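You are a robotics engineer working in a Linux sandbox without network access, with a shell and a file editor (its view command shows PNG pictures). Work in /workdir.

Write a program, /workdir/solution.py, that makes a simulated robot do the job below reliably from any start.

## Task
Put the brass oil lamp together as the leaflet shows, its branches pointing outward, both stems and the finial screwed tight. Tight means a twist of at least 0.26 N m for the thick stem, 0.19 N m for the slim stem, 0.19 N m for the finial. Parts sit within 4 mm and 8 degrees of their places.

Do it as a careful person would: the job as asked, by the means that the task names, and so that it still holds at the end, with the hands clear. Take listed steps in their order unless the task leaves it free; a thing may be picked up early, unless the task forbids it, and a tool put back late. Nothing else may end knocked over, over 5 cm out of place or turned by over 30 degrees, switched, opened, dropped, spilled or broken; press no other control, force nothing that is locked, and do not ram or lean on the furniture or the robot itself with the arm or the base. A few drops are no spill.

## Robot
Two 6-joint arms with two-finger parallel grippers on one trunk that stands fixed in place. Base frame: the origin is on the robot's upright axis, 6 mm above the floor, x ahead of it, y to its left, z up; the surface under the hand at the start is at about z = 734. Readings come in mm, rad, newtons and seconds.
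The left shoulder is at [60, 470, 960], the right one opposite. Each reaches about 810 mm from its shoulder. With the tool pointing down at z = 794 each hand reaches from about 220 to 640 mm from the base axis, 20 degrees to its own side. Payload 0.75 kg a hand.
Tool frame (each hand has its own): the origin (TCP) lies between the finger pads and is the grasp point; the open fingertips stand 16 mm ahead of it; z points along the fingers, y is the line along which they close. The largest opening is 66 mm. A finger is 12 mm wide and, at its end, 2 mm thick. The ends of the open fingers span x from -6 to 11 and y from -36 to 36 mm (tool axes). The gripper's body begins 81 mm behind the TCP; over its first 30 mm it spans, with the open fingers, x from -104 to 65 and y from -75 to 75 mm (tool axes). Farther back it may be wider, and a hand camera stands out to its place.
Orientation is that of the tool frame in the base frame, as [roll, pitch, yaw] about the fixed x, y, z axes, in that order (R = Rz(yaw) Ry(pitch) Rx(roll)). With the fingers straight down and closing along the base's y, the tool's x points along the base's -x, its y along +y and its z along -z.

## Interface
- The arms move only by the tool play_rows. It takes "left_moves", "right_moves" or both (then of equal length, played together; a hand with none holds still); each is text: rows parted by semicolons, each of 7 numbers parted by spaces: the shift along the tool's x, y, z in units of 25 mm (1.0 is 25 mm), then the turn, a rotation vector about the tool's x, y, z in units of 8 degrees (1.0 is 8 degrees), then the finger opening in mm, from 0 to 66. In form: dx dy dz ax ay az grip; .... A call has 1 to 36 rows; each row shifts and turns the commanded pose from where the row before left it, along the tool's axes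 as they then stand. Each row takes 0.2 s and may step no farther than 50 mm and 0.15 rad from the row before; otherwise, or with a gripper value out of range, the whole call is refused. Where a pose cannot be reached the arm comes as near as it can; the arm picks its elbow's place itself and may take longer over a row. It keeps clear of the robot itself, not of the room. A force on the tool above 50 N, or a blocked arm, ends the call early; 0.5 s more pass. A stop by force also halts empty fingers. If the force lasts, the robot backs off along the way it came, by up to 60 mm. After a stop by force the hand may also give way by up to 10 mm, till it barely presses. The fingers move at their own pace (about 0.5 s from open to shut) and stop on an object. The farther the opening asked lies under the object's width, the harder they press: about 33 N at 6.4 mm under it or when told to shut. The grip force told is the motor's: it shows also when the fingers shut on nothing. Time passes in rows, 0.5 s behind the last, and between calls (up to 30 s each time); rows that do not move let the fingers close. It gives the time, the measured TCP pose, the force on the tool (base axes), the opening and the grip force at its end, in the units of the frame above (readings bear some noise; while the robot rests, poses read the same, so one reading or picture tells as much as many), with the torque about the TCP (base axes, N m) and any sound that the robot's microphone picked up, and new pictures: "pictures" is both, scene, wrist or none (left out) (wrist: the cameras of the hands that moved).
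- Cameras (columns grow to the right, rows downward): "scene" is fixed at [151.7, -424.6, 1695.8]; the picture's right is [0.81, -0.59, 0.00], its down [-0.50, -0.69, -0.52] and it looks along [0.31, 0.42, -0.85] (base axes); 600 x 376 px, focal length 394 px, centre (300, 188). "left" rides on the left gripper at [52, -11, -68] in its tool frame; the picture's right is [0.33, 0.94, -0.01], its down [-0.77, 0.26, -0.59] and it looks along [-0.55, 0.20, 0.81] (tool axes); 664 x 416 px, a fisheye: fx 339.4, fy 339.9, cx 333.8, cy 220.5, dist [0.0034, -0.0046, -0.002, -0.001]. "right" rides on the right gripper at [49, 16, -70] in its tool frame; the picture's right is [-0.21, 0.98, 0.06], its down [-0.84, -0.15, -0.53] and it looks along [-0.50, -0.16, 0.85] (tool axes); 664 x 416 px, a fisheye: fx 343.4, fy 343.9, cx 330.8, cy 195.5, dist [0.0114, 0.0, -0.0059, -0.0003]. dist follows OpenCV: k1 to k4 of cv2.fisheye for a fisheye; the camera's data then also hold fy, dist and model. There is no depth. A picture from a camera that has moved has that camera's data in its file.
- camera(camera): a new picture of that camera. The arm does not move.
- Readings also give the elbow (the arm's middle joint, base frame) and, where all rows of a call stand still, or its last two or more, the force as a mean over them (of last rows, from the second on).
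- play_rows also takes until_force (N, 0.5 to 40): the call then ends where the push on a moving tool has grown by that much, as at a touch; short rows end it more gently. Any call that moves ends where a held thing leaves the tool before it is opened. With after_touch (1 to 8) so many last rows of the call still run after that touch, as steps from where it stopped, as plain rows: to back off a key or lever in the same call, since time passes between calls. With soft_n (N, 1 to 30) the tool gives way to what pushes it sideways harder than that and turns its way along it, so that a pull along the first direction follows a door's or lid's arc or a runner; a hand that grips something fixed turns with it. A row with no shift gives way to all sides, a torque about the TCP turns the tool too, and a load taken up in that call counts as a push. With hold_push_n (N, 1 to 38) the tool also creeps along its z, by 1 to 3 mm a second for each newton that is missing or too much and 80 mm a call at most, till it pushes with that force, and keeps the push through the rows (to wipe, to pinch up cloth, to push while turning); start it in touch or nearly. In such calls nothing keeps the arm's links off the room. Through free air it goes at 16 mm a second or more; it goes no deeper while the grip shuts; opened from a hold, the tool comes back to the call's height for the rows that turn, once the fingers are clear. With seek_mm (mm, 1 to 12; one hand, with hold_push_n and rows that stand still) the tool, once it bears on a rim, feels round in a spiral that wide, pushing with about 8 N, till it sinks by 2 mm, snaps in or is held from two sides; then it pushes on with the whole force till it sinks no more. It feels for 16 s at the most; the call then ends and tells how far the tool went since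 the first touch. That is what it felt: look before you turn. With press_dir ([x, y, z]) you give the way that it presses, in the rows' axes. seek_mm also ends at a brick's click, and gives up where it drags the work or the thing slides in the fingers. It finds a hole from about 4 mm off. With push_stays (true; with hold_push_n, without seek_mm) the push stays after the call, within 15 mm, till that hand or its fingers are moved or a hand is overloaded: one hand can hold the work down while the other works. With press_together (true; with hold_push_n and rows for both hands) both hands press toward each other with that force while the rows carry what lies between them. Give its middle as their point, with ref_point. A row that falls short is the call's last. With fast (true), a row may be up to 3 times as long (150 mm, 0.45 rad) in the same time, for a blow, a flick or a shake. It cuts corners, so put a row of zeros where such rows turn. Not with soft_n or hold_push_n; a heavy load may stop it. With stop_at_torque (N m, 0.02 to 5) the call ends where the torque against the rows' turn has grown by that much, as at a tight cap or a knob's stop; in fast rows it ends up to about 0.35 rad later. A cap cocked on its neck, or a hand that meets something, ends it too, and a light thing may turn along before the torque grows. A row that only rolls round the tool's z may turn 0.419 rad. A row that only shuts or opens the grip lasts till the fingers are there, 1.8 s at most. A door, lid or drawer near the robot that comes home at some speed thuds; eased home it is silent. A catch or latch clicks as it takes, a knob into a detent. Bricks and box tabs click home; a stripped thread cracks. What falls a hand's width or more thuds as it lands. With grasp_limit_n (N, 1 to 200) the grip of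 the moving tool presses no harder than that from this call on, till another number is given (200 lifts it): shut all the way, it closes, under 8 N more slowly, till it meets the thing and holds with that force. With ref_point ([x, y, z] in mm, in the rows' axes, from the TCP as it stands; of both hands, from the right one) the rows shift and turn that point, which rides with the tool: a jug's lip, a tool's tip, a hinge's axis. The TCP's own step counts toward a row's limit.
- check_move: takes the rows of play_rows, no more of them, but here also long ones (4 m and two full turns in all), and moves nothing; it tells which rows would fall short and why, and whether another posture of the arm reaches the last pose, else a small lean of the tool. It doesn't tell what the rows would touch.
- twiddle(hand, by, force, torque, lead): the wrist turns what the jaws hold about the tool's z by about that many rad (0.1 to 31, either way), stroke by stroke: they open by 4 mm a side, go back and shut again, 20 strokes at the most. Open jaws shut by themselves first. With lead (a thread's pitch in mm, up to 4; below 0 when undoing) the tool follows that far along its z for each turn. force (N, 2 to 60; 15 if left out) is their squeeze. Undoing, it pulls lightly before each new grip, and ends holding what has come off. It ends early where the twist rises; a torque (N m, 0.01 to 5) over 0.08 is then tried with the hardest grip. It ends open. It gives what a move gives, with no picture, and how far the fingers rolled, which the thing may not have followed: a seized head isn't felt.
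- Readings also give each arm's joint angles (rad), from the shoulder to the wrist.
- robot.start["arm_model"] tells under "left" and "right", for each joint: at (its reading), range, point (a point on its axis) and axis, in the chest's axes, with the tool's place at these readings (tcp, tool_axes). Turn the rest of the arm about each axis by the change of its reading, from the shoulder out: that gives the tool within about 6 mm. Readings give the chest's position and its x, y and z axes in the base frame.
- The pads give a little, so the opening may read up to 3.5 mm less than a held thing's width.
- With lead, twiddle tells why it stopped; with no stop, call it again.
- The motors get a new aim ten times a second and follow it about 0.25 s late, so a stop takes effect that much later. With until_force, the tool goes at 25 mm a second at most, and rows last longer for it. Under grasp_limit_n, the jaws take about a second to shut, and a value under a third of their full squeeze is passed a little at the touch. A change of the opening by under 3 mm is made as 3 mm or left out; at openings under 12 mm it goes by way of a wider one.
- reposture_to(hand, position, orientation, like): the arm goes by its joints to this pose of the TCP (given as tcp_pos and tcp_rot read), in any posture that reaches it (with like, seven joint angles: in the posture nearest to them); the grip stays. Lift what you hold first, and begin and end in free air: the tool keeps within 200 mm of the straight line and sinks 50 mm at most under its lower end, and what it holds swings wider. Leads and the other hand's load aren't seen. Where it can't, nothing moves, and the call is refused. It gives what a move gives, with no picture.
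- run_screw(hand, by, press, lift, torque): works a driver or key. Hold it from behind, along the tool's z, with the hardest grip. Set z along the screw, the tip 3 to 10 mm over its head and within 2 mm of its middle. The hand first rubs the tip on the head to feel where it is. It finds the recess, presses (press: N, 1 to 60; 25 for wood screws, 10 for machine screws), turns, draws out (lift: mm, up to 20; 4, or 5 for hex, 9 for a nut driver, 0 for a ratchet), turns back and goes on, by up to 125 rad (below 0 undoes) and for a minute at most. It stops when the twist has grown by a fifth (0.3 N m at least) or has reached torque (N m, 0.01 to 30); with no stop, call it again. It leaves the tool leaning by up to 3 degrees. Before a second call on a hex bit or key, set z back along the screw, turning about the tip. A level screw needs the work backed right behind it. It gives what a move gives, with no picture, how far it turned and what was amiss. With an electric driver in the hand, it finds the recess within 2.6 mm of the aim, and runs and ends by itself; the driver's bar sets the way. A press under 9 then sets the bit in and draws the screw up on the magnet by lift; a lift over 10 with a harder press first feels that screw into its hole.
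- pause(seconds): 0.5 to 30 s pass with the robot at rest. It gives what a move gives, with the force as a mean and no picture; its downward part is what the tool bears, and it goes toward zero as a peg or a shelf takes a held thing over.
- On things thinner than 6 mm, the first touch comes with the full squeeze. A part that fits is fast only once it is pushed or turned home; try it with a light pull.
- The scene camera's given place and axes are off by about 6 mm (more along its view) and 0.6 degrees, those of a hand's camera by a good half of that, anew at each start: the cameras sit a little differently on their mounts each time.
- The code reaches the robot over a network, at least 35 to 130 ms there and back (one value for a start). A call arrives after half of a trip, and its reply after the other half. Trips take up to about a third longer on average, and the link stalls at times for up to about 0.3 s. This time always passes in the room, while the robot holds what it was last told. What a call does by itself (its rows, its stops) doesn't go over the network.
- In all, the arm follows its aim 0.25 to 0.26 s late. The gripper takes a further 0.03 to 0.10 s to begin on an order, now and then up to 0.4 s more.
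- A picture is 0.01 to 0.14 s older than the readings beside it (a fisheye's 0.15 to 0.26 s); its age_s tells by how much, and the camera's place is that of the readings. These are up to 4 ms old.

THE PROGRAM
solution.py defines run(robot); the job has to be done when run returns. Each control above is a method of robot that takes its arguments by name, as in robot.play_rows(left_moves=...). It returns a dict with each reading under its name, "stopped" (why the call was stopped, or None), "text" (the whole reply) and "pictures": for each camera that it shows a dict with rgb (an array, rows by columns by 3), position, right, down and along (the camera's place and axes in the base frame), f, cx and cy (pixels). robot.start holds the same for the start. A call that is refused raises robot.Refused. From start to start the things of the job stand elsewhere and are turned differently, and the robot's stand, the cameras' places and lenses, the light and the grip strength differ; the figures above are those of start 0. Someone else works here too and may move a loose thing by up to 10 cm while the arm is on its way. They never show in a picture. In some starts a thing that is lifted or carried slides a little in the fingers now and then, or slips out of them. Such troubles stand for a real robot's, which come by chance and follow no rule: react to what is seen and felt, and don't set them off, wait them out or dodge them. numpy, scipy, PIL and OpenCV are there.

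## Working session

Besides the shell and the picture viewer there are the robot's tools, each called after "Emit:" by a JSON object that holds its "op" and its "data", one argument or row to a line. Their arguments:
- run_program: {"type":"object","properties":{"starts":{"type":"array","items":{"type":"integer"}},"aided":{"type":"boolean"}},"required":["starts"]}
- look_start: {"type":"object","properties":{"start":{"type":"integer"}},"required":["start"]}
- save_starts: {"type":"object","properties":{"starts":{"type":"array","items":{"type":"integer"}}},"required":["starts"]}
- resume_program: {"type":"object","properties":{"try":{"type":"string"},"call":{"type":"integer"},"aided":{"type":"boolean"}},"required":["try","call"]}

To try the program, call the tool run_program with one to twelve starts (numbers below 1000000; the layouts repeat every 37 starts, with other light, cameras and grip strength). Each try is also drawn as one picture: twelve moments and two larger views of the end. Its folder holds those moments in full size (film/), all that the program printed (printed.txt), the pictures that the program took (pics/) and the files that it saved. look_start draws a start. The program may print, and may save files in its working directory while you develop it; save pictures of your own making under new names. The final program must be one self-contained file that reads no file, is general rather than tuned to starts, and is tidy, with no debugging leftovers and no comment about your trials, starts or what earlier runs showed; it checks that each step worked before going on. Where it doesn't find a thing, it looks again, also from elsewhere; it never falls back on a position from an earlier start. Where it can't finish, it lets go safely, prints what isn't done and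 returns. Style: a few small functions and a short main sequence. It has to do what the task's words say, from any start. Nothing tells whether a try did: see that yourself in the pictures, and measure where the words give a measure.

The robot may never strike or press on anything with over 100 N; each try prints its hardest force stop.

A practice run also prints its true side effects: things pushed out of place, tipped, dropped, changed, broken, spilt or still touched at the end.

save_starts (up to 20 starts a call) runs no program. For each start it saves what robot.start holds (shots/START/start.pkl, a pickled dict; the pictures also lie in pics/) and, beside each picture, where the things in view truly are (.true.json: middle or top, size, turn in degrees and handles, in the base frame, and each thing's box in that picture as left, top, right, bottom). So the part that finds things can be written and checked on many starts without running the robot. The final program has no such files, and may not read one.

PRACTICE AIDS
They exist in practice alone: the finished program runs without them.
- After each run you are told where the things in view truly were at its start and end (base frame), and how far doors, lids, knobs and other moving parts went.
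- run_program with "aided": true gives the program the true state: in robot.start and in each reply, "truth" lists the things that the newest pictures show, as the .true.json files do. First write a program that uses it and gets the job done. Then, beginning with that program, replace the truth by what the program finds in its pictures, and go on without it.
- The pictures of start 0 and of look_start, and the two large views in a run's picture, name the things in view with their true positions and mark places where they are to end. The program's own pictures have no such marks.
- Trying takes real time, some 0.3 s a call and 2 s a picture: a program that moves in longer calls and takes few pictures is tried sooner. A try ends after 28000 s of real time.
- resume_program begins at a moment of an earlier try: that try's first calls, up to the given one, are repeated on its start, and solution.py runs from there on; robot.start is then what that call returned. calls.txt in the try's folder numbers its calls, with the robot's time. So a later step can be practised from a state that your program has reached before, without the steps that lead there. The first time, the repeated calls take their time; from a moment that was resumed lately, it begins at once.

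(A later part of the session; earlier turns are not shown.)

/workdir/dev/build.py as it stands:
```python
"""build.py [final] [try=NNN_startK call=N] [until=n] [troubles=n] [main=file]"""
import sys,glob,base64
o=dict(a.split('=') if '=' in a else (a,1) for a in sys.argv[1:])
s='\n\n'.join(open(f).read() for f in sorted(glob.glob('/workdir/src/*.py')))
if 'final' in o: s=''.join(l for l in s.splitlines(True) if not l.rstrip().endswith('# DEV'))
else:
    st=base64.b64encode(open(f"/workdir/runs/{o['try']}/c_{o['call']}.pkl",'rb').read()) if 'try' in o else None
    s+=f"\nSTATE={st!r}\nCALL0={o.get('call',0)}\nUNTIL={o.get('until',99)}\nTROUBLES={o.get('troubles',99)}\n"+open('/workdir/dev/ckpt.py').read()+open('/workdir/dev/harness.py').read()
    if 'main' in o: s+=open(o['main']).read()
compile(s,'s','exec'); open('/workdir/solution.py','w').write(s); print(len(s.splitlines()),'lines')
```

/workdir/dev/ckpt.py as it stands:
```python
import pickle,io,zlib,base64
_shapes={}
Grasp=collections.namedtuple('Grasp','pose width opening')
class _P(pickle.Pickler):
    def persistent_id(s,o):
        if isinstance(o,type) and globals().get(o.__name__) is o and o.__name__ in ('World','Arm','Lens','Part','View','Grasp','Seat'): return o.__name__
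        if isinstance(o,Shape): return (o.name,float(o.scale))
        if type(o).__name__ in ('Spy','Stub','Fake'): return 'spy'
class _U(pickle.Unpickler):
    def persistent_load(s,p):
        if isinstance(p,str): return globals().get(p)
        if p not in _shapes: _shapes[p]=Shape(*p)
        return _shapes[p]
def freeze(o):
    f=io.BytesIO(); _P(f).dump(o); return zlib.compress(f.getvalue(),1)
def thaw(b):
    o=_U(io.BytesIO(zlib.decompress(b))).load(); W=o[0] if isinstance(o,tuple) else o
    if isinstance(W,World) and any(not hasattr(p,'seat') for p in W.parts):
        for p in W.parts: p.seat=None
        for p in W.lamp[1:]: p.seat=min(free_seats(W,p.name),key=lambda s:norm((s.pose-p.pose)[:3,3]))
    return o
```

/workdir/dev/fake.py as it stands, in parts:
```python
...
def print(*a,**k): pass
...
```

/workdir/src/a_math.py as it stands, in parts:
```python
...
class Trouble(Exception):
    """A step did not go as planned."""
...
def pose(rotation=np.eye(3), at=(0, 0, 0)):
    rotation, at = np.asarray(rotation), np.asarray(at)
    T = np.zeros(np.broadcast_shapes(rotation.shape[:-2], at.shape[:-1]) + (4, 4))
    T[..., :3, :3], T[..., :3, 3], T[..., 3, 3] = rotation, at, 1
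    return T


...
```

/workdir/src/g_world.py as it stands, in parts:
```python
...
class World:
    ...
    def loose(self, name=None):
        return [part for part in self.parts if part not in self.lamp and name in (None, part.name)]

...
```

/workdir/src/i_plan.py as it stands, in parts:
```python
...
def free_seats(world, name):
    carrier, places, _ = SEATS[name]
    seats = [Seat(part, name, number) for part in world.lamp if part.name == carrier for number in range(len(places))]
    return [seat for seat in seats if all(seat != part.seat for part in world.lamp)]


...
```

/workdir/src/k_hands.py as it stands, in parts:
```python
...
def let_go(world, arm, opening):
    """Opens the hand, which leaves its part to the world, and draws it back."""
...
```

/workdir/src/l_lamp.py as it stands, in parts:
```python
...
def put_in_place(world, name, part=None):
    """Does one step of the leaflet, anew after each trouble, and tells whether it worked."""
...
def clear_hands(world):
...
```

```bash
cd /workdir && grep -n "def stir\|def fallen_home" src/*.py && cut -c1-200 runs/035_start24/log.txt | grep -v stroke | head -70
```

```text
src/b_arm.py:209:    def stir(self, radius):
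src/l_lamp.py:117:def fallen_home(world, name):
== 1283 finial t=2223 real=0
1290   confirm <finial [302.8  86.6 743.8] tilt 100.6> 0.97 0.96
1293   confirm <finial [302.9  86.5 743.6] tilt 100.2> 0.98 0.95
1302    creep 1.4,2.9,3.0 2.5,1.7,2.1
1303   seize left <finial [302.9  86.5 743.6] tilt 100.2> width 24.4 24.3 tool z [-0.33 -0.71 -0.63] at [-7.  0. 16.]
1314   in hand [-4.26  0.8   1.13 -0.02 -0.04 -0.02] off [-2.43 -0.52 23.41 -0.03  0.04] like 0.97 0.65 lamp [362.57 -68.88 730.92]
    slim stem [360.0, -66.0, 907.0] -120.0 0
    finial [360.0, -66.0, 995.0] 126.0 1
1314   OFFSET (2.5, 0)
1321    creep 0.0,0.1,3.1 0.5,-0.3,0.4
1324   sunk [ 1.2  -1.78  8.91] lean 52
1328   in hand [ 1.89 -0.18 -1.55 -0.01 -0.   -0.02] off [ 1.45  4.17 11.29 -0.02 -0.02] like 0.85 0.66 lamp [362.12 -68.3  731.13]
    slim stem [360.0, -66.0, 907.0] -120.0 0
    finial [364.0, -69.0, 981.0] 126.0 1
1332   pulled 4.4
1343   in hand [-2.19  0.09  1.11  0.   -0.03  0.01] off [ 0.14  5.55 29.97 -0.    0.02] like 0.97 0.59 lamp [362.81 -68.1  730.79]
    slim stem [360.0, -66.0, 907.0] -120.0 0
    finial [365.0, -68.0, 1002.0] 127.0 1
1343   OFFSET (2.5, 0)
1350    creep 0.1,-0.5,3.6 0.2,-0.1,0.4
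1352   sunk [ 0.52 -1.01  9.07] lean 54
1353   stirred [-1.49  0.14  7.87]
1357   in hand [ 1.89 -0.59  0.35  0.   -0.04 -0.  ] off [-0.5   0.3   8.33  0.    0.05] like 0.56 0.00 lamp [364.33 -71.38 731.43]
    slim stem [361.0, -66.0, 907.0] -120.0 0
    finial [361.0, -66.0, 980.0] 138.0 0
1361   pulled -0.1
1372   inspect finial [-0.82 -0.36  6.88 -0.01  0.01 -0.  ] 0.97 lamp [363.53 -68.64 730.84]
1380    creep -0.4,0.4,5.5 -0.4,0.7,1.0
1381   seize right <finial [363.2 -68.4 971. ] tilt 0.1> width 23.5 24.3 tool z [ 0. -0. -1.] at [-0.  0. 22.]
1399    creep -0.7,0.1,1.6 -0.4,0.0,1.2
1416    creep -1.2,-0.5,2.3 0.1,-0.7,2.1
1435    creep 0.0,0.2,1.9 -1.2,0.1,-0.7
1452    creep -1.0,0.1,0.7 -0.7,-1.1,0.5
1471    creep -0.0,-0.5,2.1 -0.8,-0.3,0.6
1488    creep -0.7,-0.1,2.1 -0.4,-0.1,2.0
1507    creep 0.7,0.1,4.9 0.2,-0.9,-0.8
1525    creep 0.3,0.2,2.2 0.5,0.4,0.4
1536   tighten 4 0.26 0.11
1541   tighten 10 0.44 0.11
1551   inspect finial [-0.43 -0.2  -0.05  0.01 -0.   -0.  ] 0.86 lamp [363.46 -67.54 730.06]
== 1551 cup t=2679 real=874
1557   inspect cup [ 0.73 -0.87  0.37 -0.02 -0.    0.  ] 0.94 lamp [363.12 -67.52 730.33]
== 1557 cup t=2694 real=886
1563   inspect cup [-0.29  0.25  0.43  0.02  0.   -0.  ] 0.97 lamp [363.9  -67.43 730.6 ]
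== 1563 cup t=2705 real=895
1569   inspect cup [ 0.16 -0.1  -0.03  0.02  0.02 -0.  ] 0.96 lamp [363.08 -68.01 730.36]
== 1569 cup t=2722 real=907
1576   inspect cup [0.16 0.15 0.11 0.01 0.01 0.  ] 0.96 lamp [362.66 -68.35 730.28]
END 1577 2752.5 927
```

```bash
cd /workdir && cat > tmp/m_fh.py <<'E'
_insert=insert
def insert(world,arm):
    seat=_insert(world,arm)
    part=let_go(world,arm,arm.grasp.opening); world.parts.remove(part); world.lost.append(part.middle)
    raise Trouble('pretend lost')
def main(world):
    fin=world.loose('finial')[0]; world.parts.remove(fin)
    world.lost+=[free_seats(world,'finial')[0].pose[:3,3], fin.middle]
    print('result',put_in_place(world,'finial')); clear_hands(world)
E
python3 dev/build.py try=034_start24 call=1283 troubles=4 main=tmp/m_fh.py
```

```text
2151 lines
```

Emit:
{"op": "resume_program", "data": {
  "try": "034_start24",
  "call": 1283,
  "aided": true
}}

```text
start 24: the program ran to its end; ended at 2723 s after 266 calls; force stops 0; side effects: none; picture: runs/036_start24/film.png
truly, at the start (base frame, mm): lamp foot middle [549.0, -119.0, 763.0], turned -14.0 degrees; drip dish middle [565.0, 272.0, 753.0], turned 56.0 degrees; lamp hub middle [454.0, 260.0, 756.0], turned -13.0 degrees; spouted oil dish middle [594.0, 163.0, 753.0], turned -66.0 degrees; lamp branch middle [332.0, -410.0, 751.0], turned 171.0 degrees; oil cup middle [468.0, -566.0, 749.0], turned -25.0 degrees; lamp branch middle [407.0, -440.0, 761.0], turned 35.0 degrees; oil cup middle [515.0, -361.0, 759.0], turned 53.0 degrees; lamp branch middle [357.0, -509.0, 749.0], turned -113.0 degrees; oil cup middle [498.0, -487.0, 759.0], turned 69.0 degrees; lamp branch middle [589.0, -531.0, 743.0], turned -115.0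 degrees; oil cup middle [587.0, -381.0, 759.0], turned -88.0 degrees; thick stem middle [657.0, 270.0, 750.0], turned -59.0 degrees; slim stem middle [345.0, 247.0, 757.0], turned 19.0 degrees; finial middle [300.0, 90.0, 744.0], turned -6.0 degrees; stem board middle [487.0, 233.0, 743.0], turned -88.0 degrees
truly, at the end (base frame, mm): lamp foot middle [360.0, -66.0, 763.0], turned -24.0 degrees; drip dish middle [360.0, -67.0, 775.0], turned 57.0 degrees; lamp hub middle [360.0, -67.0, 849.0], turned 5.0 degrees; spouted oil dish middle [358.0, -67.0, 937.0], turned -96.0 degrees; lamp branch middle [356.0, -11.0, 859.0], turned 95.0 degrees; oil cup middle [452.0, -59.0, 883.0], turned 85.0 degrees; lamp branch middle [365.0, -123.0, 859.0], turned -85.0 degrees; oil cup middle [369.0, -159.0, 883.0], turned -5.0 degrees; lamp branch middle [416.0, -62.0, 859.0], turned 5.0 degrees; oil cup middle [269.0, -75.0, 883.0], turned -116.0 degrees; lamp branch middle [304.0, -72.0, 859.0], turned -175.0 degrees; oil cup middle [353.0, 24.0, 883.0], turned -67.0 degrees; thick stem middle [360.0, -66.0, 826.0], turned -138.0 degrees; slim stem middle [360.0, -66.0, 907.0], turned -124.0 degrees; finial middle [360.0, -66.0, 972.0], turned -58.0 degrees; branch board middle [438.0, -414.0, 752.0], turned -100.0 degrees
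1364 finial: pretend lost
END 1549 2722.8 808
```

```bash
cd /workdir && cut -c1-200 runs/036_start24/log.txt | grep -v "stroke\|creep" | head -50
```

```text
== 1283 finial t=2223 real=0
1289   inspect finial [ 0.24 -0.55 -0.52 -0.02  0.    0.  ] -0.39 lamp [363.22 -66.83 730.26]
1293   inspect finial [ 2.98 -2.43 -0.79  0.03  0.06  0.  ] -0.43 lamp [363.23 -66.68 730.17]
1314    finial        [0.91 0.91] <finial [302.5  86.2 743.6] tilt 99.5> 327
1320   confirm <finial [302.5  86.3 743.8] tilt 100.2> 0.97 0.96
1323   confirm <finial [302.7  86.3 743.7] tilt 99.9> 0.98 0.95
1332   seize left <finial [302.7  86.3 743.7] tilt 99.9> width 24.1 24.3 tool z [-0.15 -0.75 -0.64] at [-7.  0. 16.]
1343   in hand [-1.97  0.98 -0.14 -0.   -0.05 -0.01] off [-2.29 -0.65 26.37 -0.01  0.06] like 0.93 0.58 lamp [362.57 -69.13 731.02]
1352   sunk [ 0.14 -0.22  7.88] lean 53
1356   in hand [ 0.69  0.03 -1.82 -0.   -0.04 -0.01] off [-2.68  0.09  8.29 -0.    0.03] like 0.79 0.35 lamp [361.76 -68.88 732.09]
1360   pulled 0.0
finial: pretend lost; trying again
   at 1364 ['mount', 'insert']
== 1364 finial t=2378 real=189
1371   inspect finial [-0.91 -0.78  7.45  0.   -0.   -0.  ] 0.95 lamp [362.14 -66.66 730.42]
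1377   inspect finial [-1.   -0.75  7.64  0.   -0.    0.  ] 0.98 lamp [362.3  -66.68 730.26]
1386   seize right <finial [362.  -67.4 970.4] tilt 0.2> width 23.2 24.3 tool z [ 0.  0. -1.] at [-0.  0. 22.]
1539   tighten 4 0.3 0.11
1548   inspect finial [-0.68 -0.73 -0.4   0.    0.    0.  ] 0.93 lamp [361.76 -67.01 730.37]
result True
END 1549 2722.8 808
```

```bash
cd /workdir && python3 dev/build.py && tail -5 solution.py | cut -c1-120 && grep -n "^STATE\|^UNTIL\|^TROUBLES" solution.py | cut -c1-40; free -m | head -2
```

```text
2142 lines
        if 'main' in globals(): return main(world)
        del LEAFLET[:len(world.lamp)]; build(world); clear_hands(world)
    except Halt: pass
    except Exception: print(' > '.join(f'{f.name}:{f.lineno}' for f in traceback.extract_tb(sys.exc_info()[2])),tracebac
    finally: print('END',spy.n,spy.last['clock'],round(time.time()-T0))
2068:STATE=None
2070:UNTIL=99
2071:TROUBLES=99
               total        used        free      shared  buff/cache   available
Mem:            3983         349        3686          13         144        3634
```

Emit:
{"op": "run_program", "data": {
  "starts": [25,26,27,28,29,30,31,32,33,34,35,36]
}}

```text
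start 25: the program ran to its end; ended at 2538 s after 1476 calls; force stops 0; side effects: none; picture: runs/037_start25/film.png
truly, at the start (base frame, mm): lamp foot middle [528.0, -119.0, 773.0], turned 33.0 degrees; drip dish middle [612.0, 263.0, 762.0], turned -78.0 degrees; lamp hub middle [377.0, 314.0, 765.0], turned 104.0 degrees; spouted oil dish middle [593.0, 123.0, 762.0], turned 82.0 degrees; lamp branch middle [368.0, -554.0, 767.0], turned 24.0 degrees; oil cup middle [255.0, -570.0, 757.0], turned -25.0 degrees; lamp branch middle [572.0, -517.0, 756.0], turned 151.0 degrees; oil cup middle [270.0, -426.0, 769.0], turned 60.0 degrees; lamp branch middle [340.0, -336.0, 759.0], turned -179.0 degrees; oil cup middle [446.0, -441.0, 769.0], turned -61.0 degrees; lamp branch middle [537.0, -558.0, 767.0], turned -167.0 degrees; oil cup middle [345.0, -400.0, 769.0], turned 57.0 degrees; thick stem middle [448.0, 266.0, 772.0], turned -93.0 degrees; slim stem middle [473.0, 198.0, 766.0], turned 86.0 degrees; finial middle [448.0, 90.0, 764.0], turned -92.0 degrees; stem board middle [520.0, 191.0, 751.0], turned -93.0 degrees
truly, at the end (base frame, mm): lamp foot middle [342.0, -55.0, 773.0], turned 26.0 degrees; drip dish middle [343.0, -55.0, 786.0], turned -110.0 degrees; lamp hub middle [342.0, -55.0, 867.0], turned -83.0 degrees; spouted oil dish middle [344.0, -56.0, 963.0], turned 56.0 degrees; lamp branch middle [350.0, -116.0, 877.0], turned -83.0 degrees; oil cup middle [442.0, -42.0, 904.0], turned 75.0 degrees; oil cup middle [331.0, 44.0, 904.0], turned -113.0 degrees; lamp branch middle [335.0, 6.0, 877.0], turned 97.0 degrees; oil cup middle [355.0, -154.0, 904.0], turned 99.0 degrees; oil cup middle [243.0, -68.0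, 904.0], turned -3.0 degrees; thick stem middle [342.0, -55.0, 842.0], turned 141.0 degrees; finial middle [342.0, -55.0, 1002.0], turned -87.0 degrees; branch board middle [420.0, -420.0, 761.0], turned -98.0 degrees; towel middle [714.0, 468.0, 762.0], its own corners [[687.0, 578.0, 742.0], [675.0, 445.0, 741.0], [778.0, 405.0, 741.0], [795.0, 557.0, 750.0]], 19% lying open; yellow t-shirt middle [587.0, -738.0, 768.0], its own corners (two of the hem, then the upper outer ends) [[526.0, -714.0, 742.0], [546.0, -804.0, 742.0], [573.0, -834.0, 741.0], [552.0, -652.0, 741.0]], the middle of its top edge [684.0, -770.0, 742.0], 20% lying open; stem board middle [520.0, 190.0, 751.0], turned -93.0 degrees
436 slim stem: the slim stem is not where it was
END 1476 2538.4 3023

start 26: the program ran to its end; ended at 2434 s after 1404 calls; force stops 0; side effects: none; picture: runs/037_start26/film.png
truly, at the start (base frame, mm): lamp foot middle [457.0, 58.0, 762.0], turned 65.0 degrees; drip dish middle [629.0, 382.0, 753.0], turned 166.0 degrees; lamp hub middle [500.0, 352.0, 755.0], turned 96.0 degrees; spouted oil dish middle [602.0, 238.0, 753.0], turned -139.0 degrees; lamp branch middle [344.0, -342.0, 749.0], turned -30.0 degrees; oil cup middle [360.0, -459.0, 749.0], turned -141.0 degrees; lamp branch middle [448.0, -272.0, 750.0], turned 90.0 degrees; oil cup middle [573.0, -308.0, 759.0], turned 175.0 degrees; lamp branch middle [397.0, -265.0, 750.0], turned 152.0 degrees; oil cup middle [548.0, -375.0, 759.0], turned 127.0 degrees; lamp branch middle [623.0, -402.0, 757.0], turned 122.0 degrees; oil cup middle [547.0, -244.0, 759.0], turned -167.0 degrees; thick stem middle [462.0, 435.0, 761.0], turned 46.0 degrees; slim stem middle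 [375.0, 418.0, 748.0], turned -139.0 degrees; finial middle [405.0, 245.0, 757.0], turned 133.0 degrees; branch board middle [482.0, -296.0, 752.0], turned -93.0 degrees
truly, at the end (base frame, mm): lamp foot middle [390.0, 98.0, 762.0], turned 82.0 degrees; drip dish middle [389.0, 97.0, 774.0], turned 69.0 degrees; lamp hub middle [390.0, 98.0, 846.0], turned -91.0 degrees; spouted oil dish middle [390.0, 101.0, 932.0], turned -176.0 degrees; lamp branch middle [445.0, 98.0, 855.0], turned -1.0 degrees; oil cup middle [392.0, 187.0, 879.0], turned 10.0 degrees; lamp branch middle [336.0, 99.0, 855.0], turned 179.0 degrees; oil cup middle [301.0, 99.0, 879.0], turned -148.0 degrees; lamp branch middle [391.0, 153.0, 855.0], turned 89.0 degrees; oil cup middle [389.0, 8.0, 879.0], turned 151.0 degrees; lamp branch middle [390.0, 43.0, 855.0], turned -91.0 degrees; oil cup middle [480.0, 97.0, 879.0], turned -73.0 degrees; thick stem middle [390.0, 98.0, 824.0], turned 20.0 degrees; slim stem middle [390.0, 98.0, 903.0], turned 22.0 degrees; finial middle [390.0, 98.0, 966.0], turned -20.0 degrees; stem board middle [526.0, 326.0, 743.0], turned -100.0 degrees
1340 finial: stopped in row 6 (left hand): the held thing left the tool; th
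END 1404 2434.4 3008

start 27: the program ran to its end; ended at 677 s after 418 calls; force stops 0; side effects: none; picture: runs/037_start27/film.png
truly, at the start (base frame, mm): lamp foot middle [476.0, -63.0, 778.0], turned -37.0 degrees; drip dish middle [438.0, 416.0, 768.0], turned 59.0 degrees; lamp hub middle [410.0, 273.0, 771.0], turned -138.0 degrees; spouted oil dish middle [513.0, 273.0, 768.0], turned -108.0 degrees; lamp branch middle [510.0, -340.0, 777.0], turned 65.0 degrees; oil cup middle [346.0, -275.0, 774.0], turned -78.0 degrees; lamp branch middle [282.0, -322.0, 765.0], turned 95.0 degrees; oil cup middle [494.0, -473.0, 762.0], turned -65.0 degrees; lamp branch middle [466.0, -385.0, 788.0], turned 91.0 degrees; oil cup middle [460.0, -250.0, 774.0], turned 53.0 degrees; lamp branch middle [530.0, -231.0, 765.0], turned -12.0 degrees; oil cup middle [403.0, -475.0, 762.0], turned -55.0 degrees; thick stem middle [311.0, 404.0, 777.0], turned 55.0 degrees; slim stem middle [291.0, 207.0, 772.0], turned -8.0 degrees; finial middle [349.0, 217.0, 770.0], turned 1.0 degrees; stem board middle [415.0, 298.0, 757.0], turned -88.0 degrees
truly, at the end (base frame, mm): lamp foot middle [442.0, -57.0, 778.0], turned -49.0 degrees; drip dish middle [438.0, 416.0, 768.0], turned 59.0 degrees; lamp hub middle [410.0, 273.0, 771.0], turned -138.0 degrees; spouted oil dish middle [513.0, 273.0, 768.0], turned -108.0 degrees; lamp branch middle [510.0, -340.0, 777.0], turned 65.0 degrees; oil cup middle [346.0, -275.0, 774.0], turned -78.0 degrees; lamp branch middle [282.0, -322.0, 765.0], turned 95.0 degrees; oil cup middle [494.0, -473.0, 762.0], turned -65.0 degrees; lamp branch middle [466.0, -385.0, 788.0], turned 91.0 degrees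; oil cup middle [460.0, -250.0, 774.0], turned 53.0 degrees; lamp branch middle [530.0, -231.0, 765.0], turned -12.0 degrees; oil cup middle [403.0, -475.0, 762.0], turned -55.0 degrees; thick stem middle [311.0, 404.0, 777.0], turned 55.0 degrees; slim stem middle [291.0, 207.0, 772.0], turned -8.0 degrees; finial middle [349.0, 217.0, 770.0], turned 1.0 degrees; branch board middle [428.0, -319.0, 767.0], turned -89.0 degrees
112 foot: stopped in row 13 (right hand): the arm was blocked; the command
135 foot: stopped in row 13 (right hand): the arm was blocked; the command
159 foot: stopped in row 13 (right hand): the arm was blocked; the command
183 foot: stopped in row 13 (right hand): the arm was blocked; the command
207 foot: stopped in row 13 (right hand): the arm was blocked; the command
231 foot: stopped in row 13 (right hand): the arm was blocked; the command
255 foot: stopped in row 13 (right hand): the arm was blocked; the command
278 foot: stopped in row 13 (right hand): the arm was blocked; the command
Not done: foot, drip dish, thick stem, hub, slim stem, branch, branch, branch, branch, cup, cup, cup, cup, spouted dish, finial
END 418 676.9 550

start 28: the program ran to its end; ended at 2413 s after 1423 calls; force stops 0; side effects: none; picture: runs/037_start28/film.png
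truly, at the start (base frame, mm): lamp foot middle [579.0, -123.0, 777.0], turned 106.0 degrees; drip dish middle [688.0, 316.0, 766.0], turned -74.0 degrees; lamp hub middle [517.0, 341.0, 769.0], turned -44.0 degrees; spouted oil dish middle [628.0, 117.0, 766.0], turned -59.0 degrees; lamp branch middle [488.0, -281.0, 763.0], turned -75.0 degrees; oil cup middle [493.0, -543.0, 761.0], turned -4.0 degrees; lamp branch middle [619.0, -525.0, 767.0], turned -101.0 degrees; oil cup middle [409.0, -490.0, 773.0], turned -132.0 degrees; lamp branch middle [567.0, -404.0, 763.0], turned -93.0 degrees; oil cup middle [641.0, -361.0, 773.0], turned 80.0 degrees; lamp branch middle [468.0, -429.0, 775.0], turned 10.0 degrees; oil cup middle [352.0, -270.0, 773.0], turned -129.0 degrees; thick stem middle [388.0, 292.0, 776.0], turned 9.0 degrees; slim stem middle [461.0, 221.0, 770.0], turned -166.0 degrees; finial middle [365.0, 143.0, 768.0], turned 1.0 degrees; branch board middle [495.0, -369.0, 765.0], turned -94.0 degrees
truly, at the end (base frame, mm): lamp foot middle [385.0, -88.0, 777.0], turned 71.0 degrees; drip dish middle [387.0, -87.0, 790.0], turned -159.0 degrees; lamp hub middle [385.0, -88.0, 871.0], turned -179.0 degrees; spouted oil dish middle [384.0, -85.0, 968.0], turned -152.0 degrees; lamp branch middle [447.0, -86.0, 882.0], turned 1.0 degrees; oil cup middle [486.0, -86.0, 908.0], turned -176.0 degrees; lamp branch middle [323.0, -90.0, 882.0], turned -179.0 degrees; oil cup middle [284.0, -90.0, 908.0], turned 25.0 degrees; lamp branch middle [383.0, -26.0, 882.0], turned 91.0 degrees; oil cup middle [382.0, 12.0, 908.0], turned -164.0 degrees; lamp branch middle [387.0, -150.0, 882.0], turned -89.0 degrees; oil cup middle [387.0, -189.0,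 908.0], turned 155.0 degrees; thick stem middle [385.0, -88.0, 846.0], turned 17.0 degrees; slim stem middle [385.0, -88.0, 935.0], turned 38.0 degrees; finial middle [385.0, -88.0, 1006.0], turned -63.0 degrees; branch board middle [493.0, -369.0, 765.0], turned -94.0 degrees
1073 cup: the cup is not where it was
END 1423 2412.8 2918

start 29: the program did not end by itself; ended at 5225 s after 2769 calls; force stops 0; side effects: lamp cup0 on the floor; lamp cup3 on the floor; picture: runs/037_start29/film.png
truly, at the start (base frame, mm): lamp foot middle [519.0, 39.0, 775.0], turned 119.0 degrees; drip dish middle [555.0, 417.0, 765.0], turned 88.0 degrees; lamp hub middle [440.0, 250.0, 768.0], turned -3.0 degrees; spouted oil dish middle [546.0, 233.0, 765.0], turned -15.0 degrees; lamp branch middle [254.0, -382.0, 773.0], turned -80.0 degrees; oil cup middle [420.0, -307.0, 771.0], turned -1.0 degrees; lamp branch middle [294.0, -285.0, 762.0], turned -172.0 degrees; oil cup middle [362.0, -243.0, 771.0], turned 13.0 degrees; lamp branch middle [450.0, -401.0, 766.0], turned -78.0 degrees; oil cup middle [526.0, -348.0, 771.0], turned -33.0 degrees; lamp branch middle [371.0, -354.0, 777.0], turned -105.0 degrees; oil cup middle [521.0, -452.0, 771.0], turned -10.0 degrees; thick stem middle [435.0, 331.0, 774.0], turned 111.0 degrees; slim stem middle [323.0, 326.0, 769.0], turned 179.0 degrees; finial middle [332.0, 103.0, 755.0], turned -27.0 degrees; stem board middle [464.0, 279.0, 755.0], turned -85.0 degrees
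truly, at the end (base frame, mm): lamp foot middle [318.0, -43.0, 775.0], turned 102.0 degrees; drip dish middle [319.0, -43.0, 787.0], turned 166.0 degrees; lamp hub middle [318.0, -43.0, 862.0], turned -94.0 degrees; spouted oil dish middle [317.0, -41.0, 953.0], turned -148.0 degrees; lamp branch middle [376.0, -48.0, 873.0], turned -4.0 degrees; lamp branch middle [323.0, 14.0, 873.0], turned 86.0 degrees; oil cup middle [312.0, -136.0, 898.0], turned -12.0 degrees; lamp branch middle [261.0, -40.0, 873.0], turned 176.0 degrees; oil cup middle [225.0, -37.0, 898.0], turned -170.0 degrees; lamp branch middle [314.0, -101.0, 873.0], turned -94.0 degrees; thick stem middle [318.0, -43.0, 840.0], turned 138.0 degrees; slim stem middle [318.0, -43.0, 922.0], turned 122.0 degrees; finial middle [318.0, -43.0, 989.0], turned -2.0 degrees; stem board middle [464.0, 279.0, 755.0], turned -85.0 degrees; towel middle [673.0, 570.0, 766.0], its own corners [[643.0, 679.0, 746.0], [636.0, 546.0, 745.0], [739.0, 509.0, 745.0], [752.0, 661.0, 754.0]], 19% lying open
1293 finial: the finial does not sit on its seat
1536 finial: the finial does not sit on its seat
1558 finial: stopped in row 4 (right hand): the arm was blocked; the comman
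1560 finial: stopped in row 4 (right hand): the arm was blocked; the comman
1659 finial: the finial is not where it was
1697 finial: the finial is not where it was
1754 cup: the cup does not sit on its seat
1763 cup: the cup is not where it was

start 30: the program ran to its end; ended at 2659 s after 1529 calls; force stops 0; side effects: none; picture: runs/037_start30/film.png
truly, at the start (base frame, mm): lamp foot middle [511.0, 6.0, 771.0], turned -66.0 degrees; drip dish middle [597.0, 406.0, 761.0], turned -66.0 degrees; lamp hub middle [415.0, 432.0, 764.0], turned 62.0 degrees; spouted oil dish middle [575.0, 249.0, 761.0], turned -119.0 degrees; lamp branch middle [438.0, -282.0, 758.0], turned -8.0 degrees; oil cup middle [324.0, -358.0, 767.0], turned -125.0 degrees; lamp branch middle [410.0, -349.0, 764.0], turned 5.0 degrees; oil cup middle [365.0, -209.0, 767.0], turned -100.0 degrees; lamp branch middle [518.0, -412.0, 757.0], turned 77.0 degrees; oil cup middle [362.0, -458.0, 756.0], turned -87.0 degrees; lamp branch middle [575.0, -339.0, 758.0], turned -158.0 degrees; oil cup middle [546.0, -249.0, 767.0], turned 115.0 degrees; thick stem middle [336.0, 470.0, 758.0], turned -52.0 degrees; slim stem middle [396.0, 352.0, 765.0], turned -149.0 degrees; finial middle [374.0, 215.0, 763.0], turned 159.0 degrees; branch board middle [458.0, -281.0, 760.0], turned -90.0 degrees
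truly, at the end (base frame, mm): lamp foot middle [347.0, 58.0, 771.0], turned -40.0 degrees; drip dish middle [348.0, 59.0, 783.0], turned -129.0 degrees; lamp hub middle [348.0, 58.0, 858.0], turned -6.0 degrees; spouted oil dish middle [345.0, 61.0, 948.0], turned -142.0 degrees; lamp branch middle [291.0, 65.0, 868.0], turned 174.0 degrees; oil cup middle [440.0, 49.0, 893.0], turned 14.0 degrees; lamp branch middle [341.0, 1.0, 868.0], turned -96.0 degrees; oil cup middle [337.0, -34.0, 893.0], turned -6.0 degrees; lamp branch middle [354.0, 115.0, 868.0], turned 84.0 degrees; oil cup middle [358.0, 151.0, 893.0], turned 29.0 degrees; lamp branch middle [405.0, 52.0, 868.0], turned -6.0 degrees; oil cup middle [255.0, 69.0, 893.0], turned 163.0 degrees; thick stem middle [347.0, 58.0, 835.0], turned -76.0 degrees; slim stem middle [347.0, 58.0, 917.0], turned -88.0 degrees; finial middle [347.0, 58.0, 983.0], turned -101.0 degrees; stem board middle [490.0, 335.0, 751.0], turned -82.0 degrees
602 branch: stopped in row 6 (right hand): the held thing left the tool; t
643 branch: stopped in row 6 (right hand): the held thing left the tool; t
END 1529 2658.7 3155

start 31: the program ran to its end; ended at 2482 s after 1452 calls; force stops 0; side effects: none; picture: runs/037_start31/film.png
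truly, at the start (base frame, mm): lamp foot middle [530.0, -60.0, 776.0], turned 65.0 degrees; drip dish middle [518.0, 338.0, 766.0], turned -152.0 degrees; lamp hub middle [638.0, 296.0, 766.0], turned 92.0 degrees; spouted oil dish middle [314.0, 173.0, 766.0], turned -45.0 degrees; lamp branch middle [387.0, -475.0, 761.0], turned 58.0 degrees; oil cup middle [539.0, -489.0, 772.0], turned 179.0 degrees; lamp branch middle [569.0, -291.0, 763.0], turned 112.0 degrees; oil cup middle [384.0, -367.0, 772.0], turned 120.0 degrees; lamp branch middle [562.0, -378.0, 774.0], turned 85.0 degrees; oil cup middle [505.0, -283.0, 772.0], turned -122.0 degrees; lamp branch middle [680.0, -385.0, 761.0], turned 159.0 degrees; oil cup middle [674.0, -317.0, 772.0], turned -150.0 degrees; thick stem middle [365.0, 279.0, 775.0], turned 101.0 degrees; slim stem middle [517.0, 243.0, 770.0], turned -99.0 degrees; finial middle [423.0, 124.0, 767.0], turned -95.0 degrees; stem board middle [467.0, 232.0, 754.0], turned -92.0 degrees
truly, at the end (base frame, mm): lamp foot middle [392.0, -96.0, 776.0], turned 51.0 degrees; drip dish middle [392.0, -95.0, 789.0], turned -142.0 degrees; lamp hub middle [392.0, -96.0, 869.0], turned -9.0 degrees; spouted oil dish middle [392.0, -99.0, 966.0], turned -19.0 degrees; lamp branch middle [401.0, -35.0, 880.0], turned 81.0 degrees; oil cup middle [293.0, -80.0, 907.0], turned -60.0 degrees; lamp branch middle [331.0, -87.0, 880.0], turned 171.0 degrees; oil cup middle [491.0, -110.0, 907.0], turned -136.0 degrees; lamp branch middle [383.0, -156.0, 880.0], turned -99.0 degrees; oil cup middle [377.0, -194.0, 907.0], turned 2.0 degrees; lamp branch middle [453.0, -105.0, 880.0], turned -9.0 degrees; oil cup middle [406.0, 3.0, 907.0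], turned -109.0 degrees; thick stem middle [392.0, -96.0, 845.0], turned 22.0 degrees; slim stem middle [392.0, -96.0, 933.0], turned 44.0 degrees; finial middle [392.0, -96.0, 1004.0], turned 41.0 degrees; branch board middle [537.0, -359.0, 765.0], turned -86.0 degrees
99 foot: the foot is not where it was
END 1452 2481.8 2982

start 32: the program ran to its end; ended at 2586 s after 1502 calls; force stops 0; side effects: none; picture: runs/037_start32/film.png
truly, at the start (base frame, mm): lamp foot middle [531.0, 12.0, 771.0], turned -36.0 degrees; drip dish middle [626.0, 379.0, 762.0], turned 145.0 degrees; lamp hub middle [406.0, 255.0, 759.0], turned -167.0 degrees; spouted oil dish middle [695.0, 223.0, 762.0], turned 37.0 degrees; lamp branch middle [370.0, -451.0, 766.0], turned -64.0 degrees; oil cup middle [471.0, -265.0, 768.0], turned -42.0 degrees; lamp branch middle [509.0, -440.0, 759.0], turned 105.0 degrees; oil cup middle [602.0, -495.0, 756.0], turned 7.0 degrees; lamp branch middle [547.0, -432.0, 777.0], turned 101.0 degrees; oil cup middle [521.0, -302.0, 768.0], turned 61.0 degrees; lamp branch middle [651.0, -414.0, 766.0], turned 132.0 degrees; oil cup middle [623.0, -323.0, 768.0], turned -124.0 degrees; thick stem middle [477.0, 378.0, 770.0], turned 42.0 degrees; slim stem middle [584.0, 244.0, 765.0], turned -139.0 degrees; finial middle [570.0, 182.0, 763.0], turned 56.0 degrees; branch board middle [514.0, -356.0, 761.0], turned -88.0 degrees
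truly, at the end (base frame, mm): lamp foot middle [426.0, -125.0, 771.0], turned 20.0 degrees; drip dish middle [426.0, -125.0, 783.0], turned 142.0 degrees; lamp hub middle [426.0, -125.0, 854.0], turned -90.0 degrees; spouted oil dish middle [425.0, -127.0, 940.0], turned -1.0 degrees; lamp branch middle [371.0, -125.0, 864.0], turned -180.0 degrees; oil cup middle [426.0, -215.0, 888.0], turned -103.0 degrees; lamp branch middle [480.0, -126.0, 864.0], turned 0.0 degrees; oil cup middle [425.0, -37.0, 888.0], turned 161.0 degrees; lamp branch middle [426.0, -180.0, 864.0], turned -90.0 degrees; oil cup middle [336.0, -125.0, 888.0], turned -61.0 degrees; lamp branch middle [426.0, -71.0, 864.0], turned 90.0 degrees; oil cup middle [515.0, -126.0, 888.0], turned -120.0 degrees; thick stem middle [426.0, -125.0, 833.0], turned -76.0 degrees; slim stem middle [426.0, -125.0, 911.0], turned -66.0 degrees; finial middle [426.0, -125.0, 974.0], turned -134.0 degrees; branch board middle [513.0, -359.0, 761.0], turned -89.0 degrees
END 1502 2585.8 3295

start 33: the program ran to its end; ended at 2769 s after 1556 calls; force stops 0; side effects: none; picture: runs/037_start33/film.png
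truly, at the start (base frame, mm): lamp foot middle [572.0, -14.0, 762.0], turned 24.0 degrees; drip dish middle [468.0, -253.0, 753.0], turned -74.0 degrees; lamp hub middle [464.0, -385.0, 756.0], turned -166.0 degrees; spouted oil dish middle [654.0, 278.0, 747.0], turned 7.0 degrees; lamp branch middle [368.0, -403.0, 750.0], turned 68.0 degrees; oil cup middle [347.0, 354.0, 759.0], turned 59.0 degrees; lamp branch middle [455.0, 323.0, 750.0], turned -31.0 degrees; oil cup middle [479.0, 377.0, 759.0], turned -32.0 degrees; lamp branch middle [542.0, 283.0, 750.0], turned 140.0 degrees; oil cup middle [589.0, -482.0, 747.0], turned 88.0 degrees; lamp branch middle [530.0, 237.0, 761.0], turned -178.0 degrees; oil cup middle [601.0, 327.0, 759.0], turned 52.0 degrees; thick stem middle [593.0, -215.0, 762.0], turned 150.0 degrees; slim stem middle [295.0, 288.0, 745.0], turned 9.0 degrees; finial middle [616.0, 181.0, 743.0], turned 118.0 degrees; stem board middle [477.0, -349.0, 743.0], turned -83.0 degrees
truly, at the end (base frame, mm): lamp foot middle [380.0, -94.0, 762.0], turned 69.0 degrees; drip dish middle [380.0, -94.0, 775.0], turned 100.0 degrees; lamp hub middle [380.0, -94.0, 848.0], turned -87.0 degrees; spouted oil dish middle [377.0, -93.0, 936.0], turned -97.0 degrees; lamp branch middle [324.0, -98.0, 858.0], turned -177.0 degrees; oil cup middle [289.0, -100.0, 882.0], turned 71.0 degrees; lamp branch middle [383.0, -150.0, 858.0], turned -87.0 degrees; oil cup middle [374.0, -3.0, 882.0], turned 61.0 degrees; lamp branch middle [436.0, -91.0, 858.0], turned 3.0 degrees; oil cup middle [385.0, -185.0, 882.0], turned 49.0 degrees; lamp branch middle [377.0, -38.0, 858.0], turned 93.0 degrees; oil cup middle [471.0, -89.0, 882.0], turned 46.0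 degrees; thick stem middle [380.0, -94.0, 826.0], turned 1.0 degrees; slim stem middle [380.0, -94.0, 906.0], turned 30.0 degrees; finial middle [380.0, -94.0, 971.0], turned 30.0 degrees; stem board middle [477.0, -349.0, 743.0], turned -83.0 degrees
112 foot: stopped in row 15 (right hand): the held thing left the tool; th
125 foot: out of reach
151 foot: stopped in row 18 (right hand): the held thing left the tool; th
161 foot: the foot is not where it was
END 1556 2769.1 3265

start 34: the program ran to its end; ended at 2444 s after 1468 calls; force stops 0; side effects: none; picture: runs/037_start34/film.png
truly, at the start (base frame, mm): lamp foot middle [450.0, -125.0, 776.0], turned -141.0 degrees; drip dish middle [627.0, 247.0, 766.0], turned -5.0 degrees; lamp hub middle [488.0, 333.0, 769.0], turned 17.0 degrees; spouted oil dish middle [562.0, 119.0, 766.0], turned 128.0 degrees; lamp branch middle [336.0, -430.0, 771.0], turned 51.0 degrees; oil cup middle [375.0, -335.0, 772.0], turned 112.0 degrees; lamp branch middle [556.0, -307.0, 762.0], turned -84.0 degrees; oil cup middle [467.0, -358.0, 772.0], turned -111.0 degrees; lamp branch middle [528.0, -450.0, 763.0], turned -83.0 degrees; oil cup middle [538.0, -563.0, 772.0], turned -93.0 degrees; lamp branch middle [614.0, -477.0, 763.0], turned 66.0 degrees; oil cup middle [332.0, -499.0, 772.0], turned -38.0 degrees; thick stem middle [369.0, 263.0, 775.0], turned -178.0 degrees; slim stem middle [428.0, 201.0, 770.0], turned 19.0 degrees; finial middle [332.0, 131.0, 768.0], turned 123.0 degrees; branch board middle [491.0, -420.0, 765.0], turned -98.0 degrees
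truly, at the end (base frame, mm): lamp foot middle [356.0, -64.0, 776.0], turned -150.0 degrees; drip dish middle [356.0, -64.0, 788.0], turned -45.0 degrees; lamp hub middle [356.0, -63.0, 864.0], turned -2.0 degrees; spouted oil dish middle [359.0, -65.0, 955.0], turned 63.0 degrees; lamp branch middle [355.0, -121.0, 875.0], turned -92.0 degrees; oil cup middle [451.0, -66.0, 900.0], turned -149.0 degrees; lamp branch middle [298.0, -62.0, 875.0], turned 178.0 degrees; oil cup middle [354.0, -158.0, 900.0], turned 174.0 degrees; lamp branch middle [414.0, -65.0, 875.0], turned -2.0 degrees; oil cup middle [262.0, -61.0, 900.0], turned -137.0 degrees; lamp branch middle [358.0, -5.0, 875.0], turned 88.0 degrees; oil cup middle [359.0, 31.0, 900.0], turned -103.0 degrees; thick stem middle [356.0, -64.0, 841.0], turned 95.0 degrees; slim stem middle [356.0, -64.0, 925.0], turned 72.0 degrees; finial middle [356.0, -64.0, 992.0], turned 24.0 degrees; branch board middle [491.0, -420.0, 765.0], turned -98.0 degrees
END 1468 2444.0 2967

start 35: the simulator could not run this start; take another

start 36: the program ran to its end; ended at 2409 s after 1447 calls; force stops 0; side effects: none; picture: runs/037_start36/film.png
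truly, at the start (base frame, mm): lamp foot middle [507.0, -16.0, 779.0], turned 41.0 degrees; drip dish middle [668.0, 310.0, 770.0], turned 148.0 degrees; lamp hub middle [520.0, 218.0, 773.0], turned -81.0 degrees; spouted oil dish middle [625.0, 176.0, 770.0], turned -160.0 degrees; lamp branch middle [379.0, -312.0, 767.0], turned -147.0 degrees; oil cup middle [367.0, -486.0, 765.0], turned -104.0 degrees; lamp branch middle [412.0, -405.0, 767.0], turned 139.0 degrees; oil cup middle [425.0, -249.0, 776.0], turned 94.0 degrees; lamp branch middle [516.0, -467.0, 766.0], turned 122.0 degrees; oil cup middle [499.0, -266.0, 776.0], turned 74.0 degrees; lamp branch middle [584.0, -484.0, 766.0], turned -152.0 degrees; oil cup middle [537.0, -328.0, 776.0], turned -74.0 degrees; thick stem middle [409.0, 308.0, 779.0], turned -9.0 degrees; slim stem middle [589.0, 409.0, 770.0], turned 2.0 degrees; finial middle [495.0, 156.0, 772.0], turned 121.0 degrees; branch board middle [449.0, -338.0, 769.0], turned -93.0 degrees
truly, at the end (base frame, mm): lamp foot middle [379.0, -96.0, 779.0], turned -30.0 degrees; drip dish middle [379.0, -96.0, 792.0], turned 106.0 degrees; lamp hub middle [379.0, -96.0, 866.0], turned -91.0 degrees; spouted oil dish middle [377.0, -95.0, 955.0], turned -128.0 degrees; lamp branch middle [380.0, -40.0, 876.0], turned 89.0 degrees; oil cup middle [471.0, -97.0, 900.0], turned 36.0 degrees; lamp branch middle [435.0, -97.0, 876.0], turned -1.0 degrees; oil cup middle [378.0, -188.0, 900.0], turned 127.0 degrees; lamp branch middle [322.0, -95.0, 876.0], turned 179.0 degrees; oil cup middle [287.0, -94.0, 900.0], turned -50.0 degrees; lamp branch middle [378.0, -153.0, 876.0], turned -91.0 degrees; oil cup middle [381.0, -4.0, 900.0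], turned -79.0 degrees; thick stem middle [379.0, -96.0, 843.0], turned 166.0 degrees; slim stem middle [379.0, -96.0, 925.0], turned 161.0 degrees; finial middle [379.0, -96.0, 990.0], turned -44.0 degrees; branch board middle [450.0, -335.0, 769.0], turned -93.0 degrees
END 1447 2409.2 2919
```

```bash
cd /workdir; cut -c1-260 runs/037_start27/log.txt | head -40; sed -n 100,116p runs/037_start27/calls.txt | cut -c1-200
```

```text
90 bench [ 745.69    1.06  418.94  296.73    0.04  430.32 -320.47    0.02    0.  ] 0.6145283544244856
== 90 foot t=152 real=147
96   confirm <foot [478.9 -64.1 776.9] tilt 0.0> 0.93 0.89
99   confirm <foot [479.  -64.2 776.8] tilt 0.0> 0.95 0.82
107    creep 0.1,-0.2,4.6 -0.0,0.0,0.2
108   seize right <foot [479.  -64.2 776.8] tilt 0.0> width 7.4 7.6 tool z [ 0.13  0.12 -0.98] at [ 1.  1. 57.]
  >> 109 play_rows stopped in row 13 (right hand): the arm was blocked; the commanded pose is now the measured one
foot: stopped in row 13 (right hand): the arm was blocked; the commanded pose is now the measured one; trying again
   at 112 ['place_foot', 'drag', 'slide', 'follow', 'play']
== 112 foot t=195 real=179
118   confirm <foot [469.2 -65.6 776.9] tilt 0.0> 0.92 0.88
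121   confirm <foot [469.4 -65.7 777. ] tilt 0.0> 0.94 0.79
130    creep -0.7,-0.8,2.2 -1.3,-1.8,-1.1
131   seize right <foot [469.4 -65.7 777. ] tilt 0.0> width 7.8 7.6 tool z [ 0.11  0.13 -0.98] at [ 1.  1. 57.]
  >> 132 play_rows stopped in row 13 (right hand): the arm was blocked; the commanded pose is now the measured one
foot: stopped in row 13 (right hand): the arm was blocked; the commanded pose is now the measured one; trying again
   at 135 ['place_foot', 'drag', 'slide', 'follow', 'play']
== 135 foot t=224 real=202
142   confirm <foot [464.9 -68.1 776.6] tilt 0.0> 0.94 0.89
146   confirm <foot [465.  -68.1 776.7] tilt 0.0> 0.96 0.85
154    creep -0.5,-0.5,3.7 -1.1,-0.7,-0.8
155   seize right <foot [465.  -68.1 776.7] tilt 0.0> width 7.4 7.6 tool z [ 0.08  0.15 -0.98] at [ 0.  1. 57.]
  >> 156 play_rows stopped in row 13 (right hand): the arm was blocked; the commanded pose is now the measured one
foot: stopped in row 13 (right hand): the arm was blocked; the commanded pose is now the measured one; trying again
   at 159 ['place_foot', 'drag', 'slide', 'follow', 'play']
== 159 foot t=265 real=234
166   confirm <foot [463.5 -68.6 776.6] tilt 0.0> 0.93 0.88
169   confirm <foot [463.6 -68.5 776.8] tilt 0.0> 0.95 0.82
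178    creep 0.1,-0.4,3.8 0.4,-0.0,0.3
179   seize right <foot [463.6 -68.5 776.8] tilt 0.0> width 7.4 7.6 tool z [ 0.11  0.14 -0.98] at [ 0.  1. 57.]
  >> 180 play_rows stopped in row 13 (right hand): the arm was blocked; the commanded pose is now the measured one
foot: stopped in row 13 (right hand): the arm was blocked; the commanded pose is now the measured one; trying again
   at 183 ['place_foot', 'drag', 'slide', 'follow', 'play']
== 183 foot t=301 real=263
190   confirm <foot [461.9 -68.7 776.9] tilt 0.0> 0.95 0.91
194   confirm <foot [462.  -68.8 776.9] tilt 0.0> 0.96 0.87
202    creep 0.5,0.6,4.8 -0.0,-0.2,-0.7
203   seize right <foot [462.  -68.8 776.9] tilt 0.0> width 7.4 7.6 tool z [ 0.09  0.15 -0.98] at [ 0.  1. 57.]
  >> 204 play_rows stopped in row 13 (right hand): the arm was blocked; the commanded pose is now the measured one
foot: stopped in row 13 (right hand): the arm was blocked; the commanded pose is now the measured one; trying again
100 181.8 s play_rows
101 182.6 s play_rows
102 183.4 s play_rows
103 184.1 s play_rows
104 184.9 s play_rows
105 185.6 s play_rows
106 186.5 s play_rows
107 187.2 s play_rows
108 188.4 s play_rows
109 191.7 s play_rows
110 192.6 s play_rows
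111 193.9 s play_rows
112 195.3 s play_rows
113 196.3 s play_rows
114 197.3 s pause
115 197.4 s camera
116 202.0 s play_rows
```

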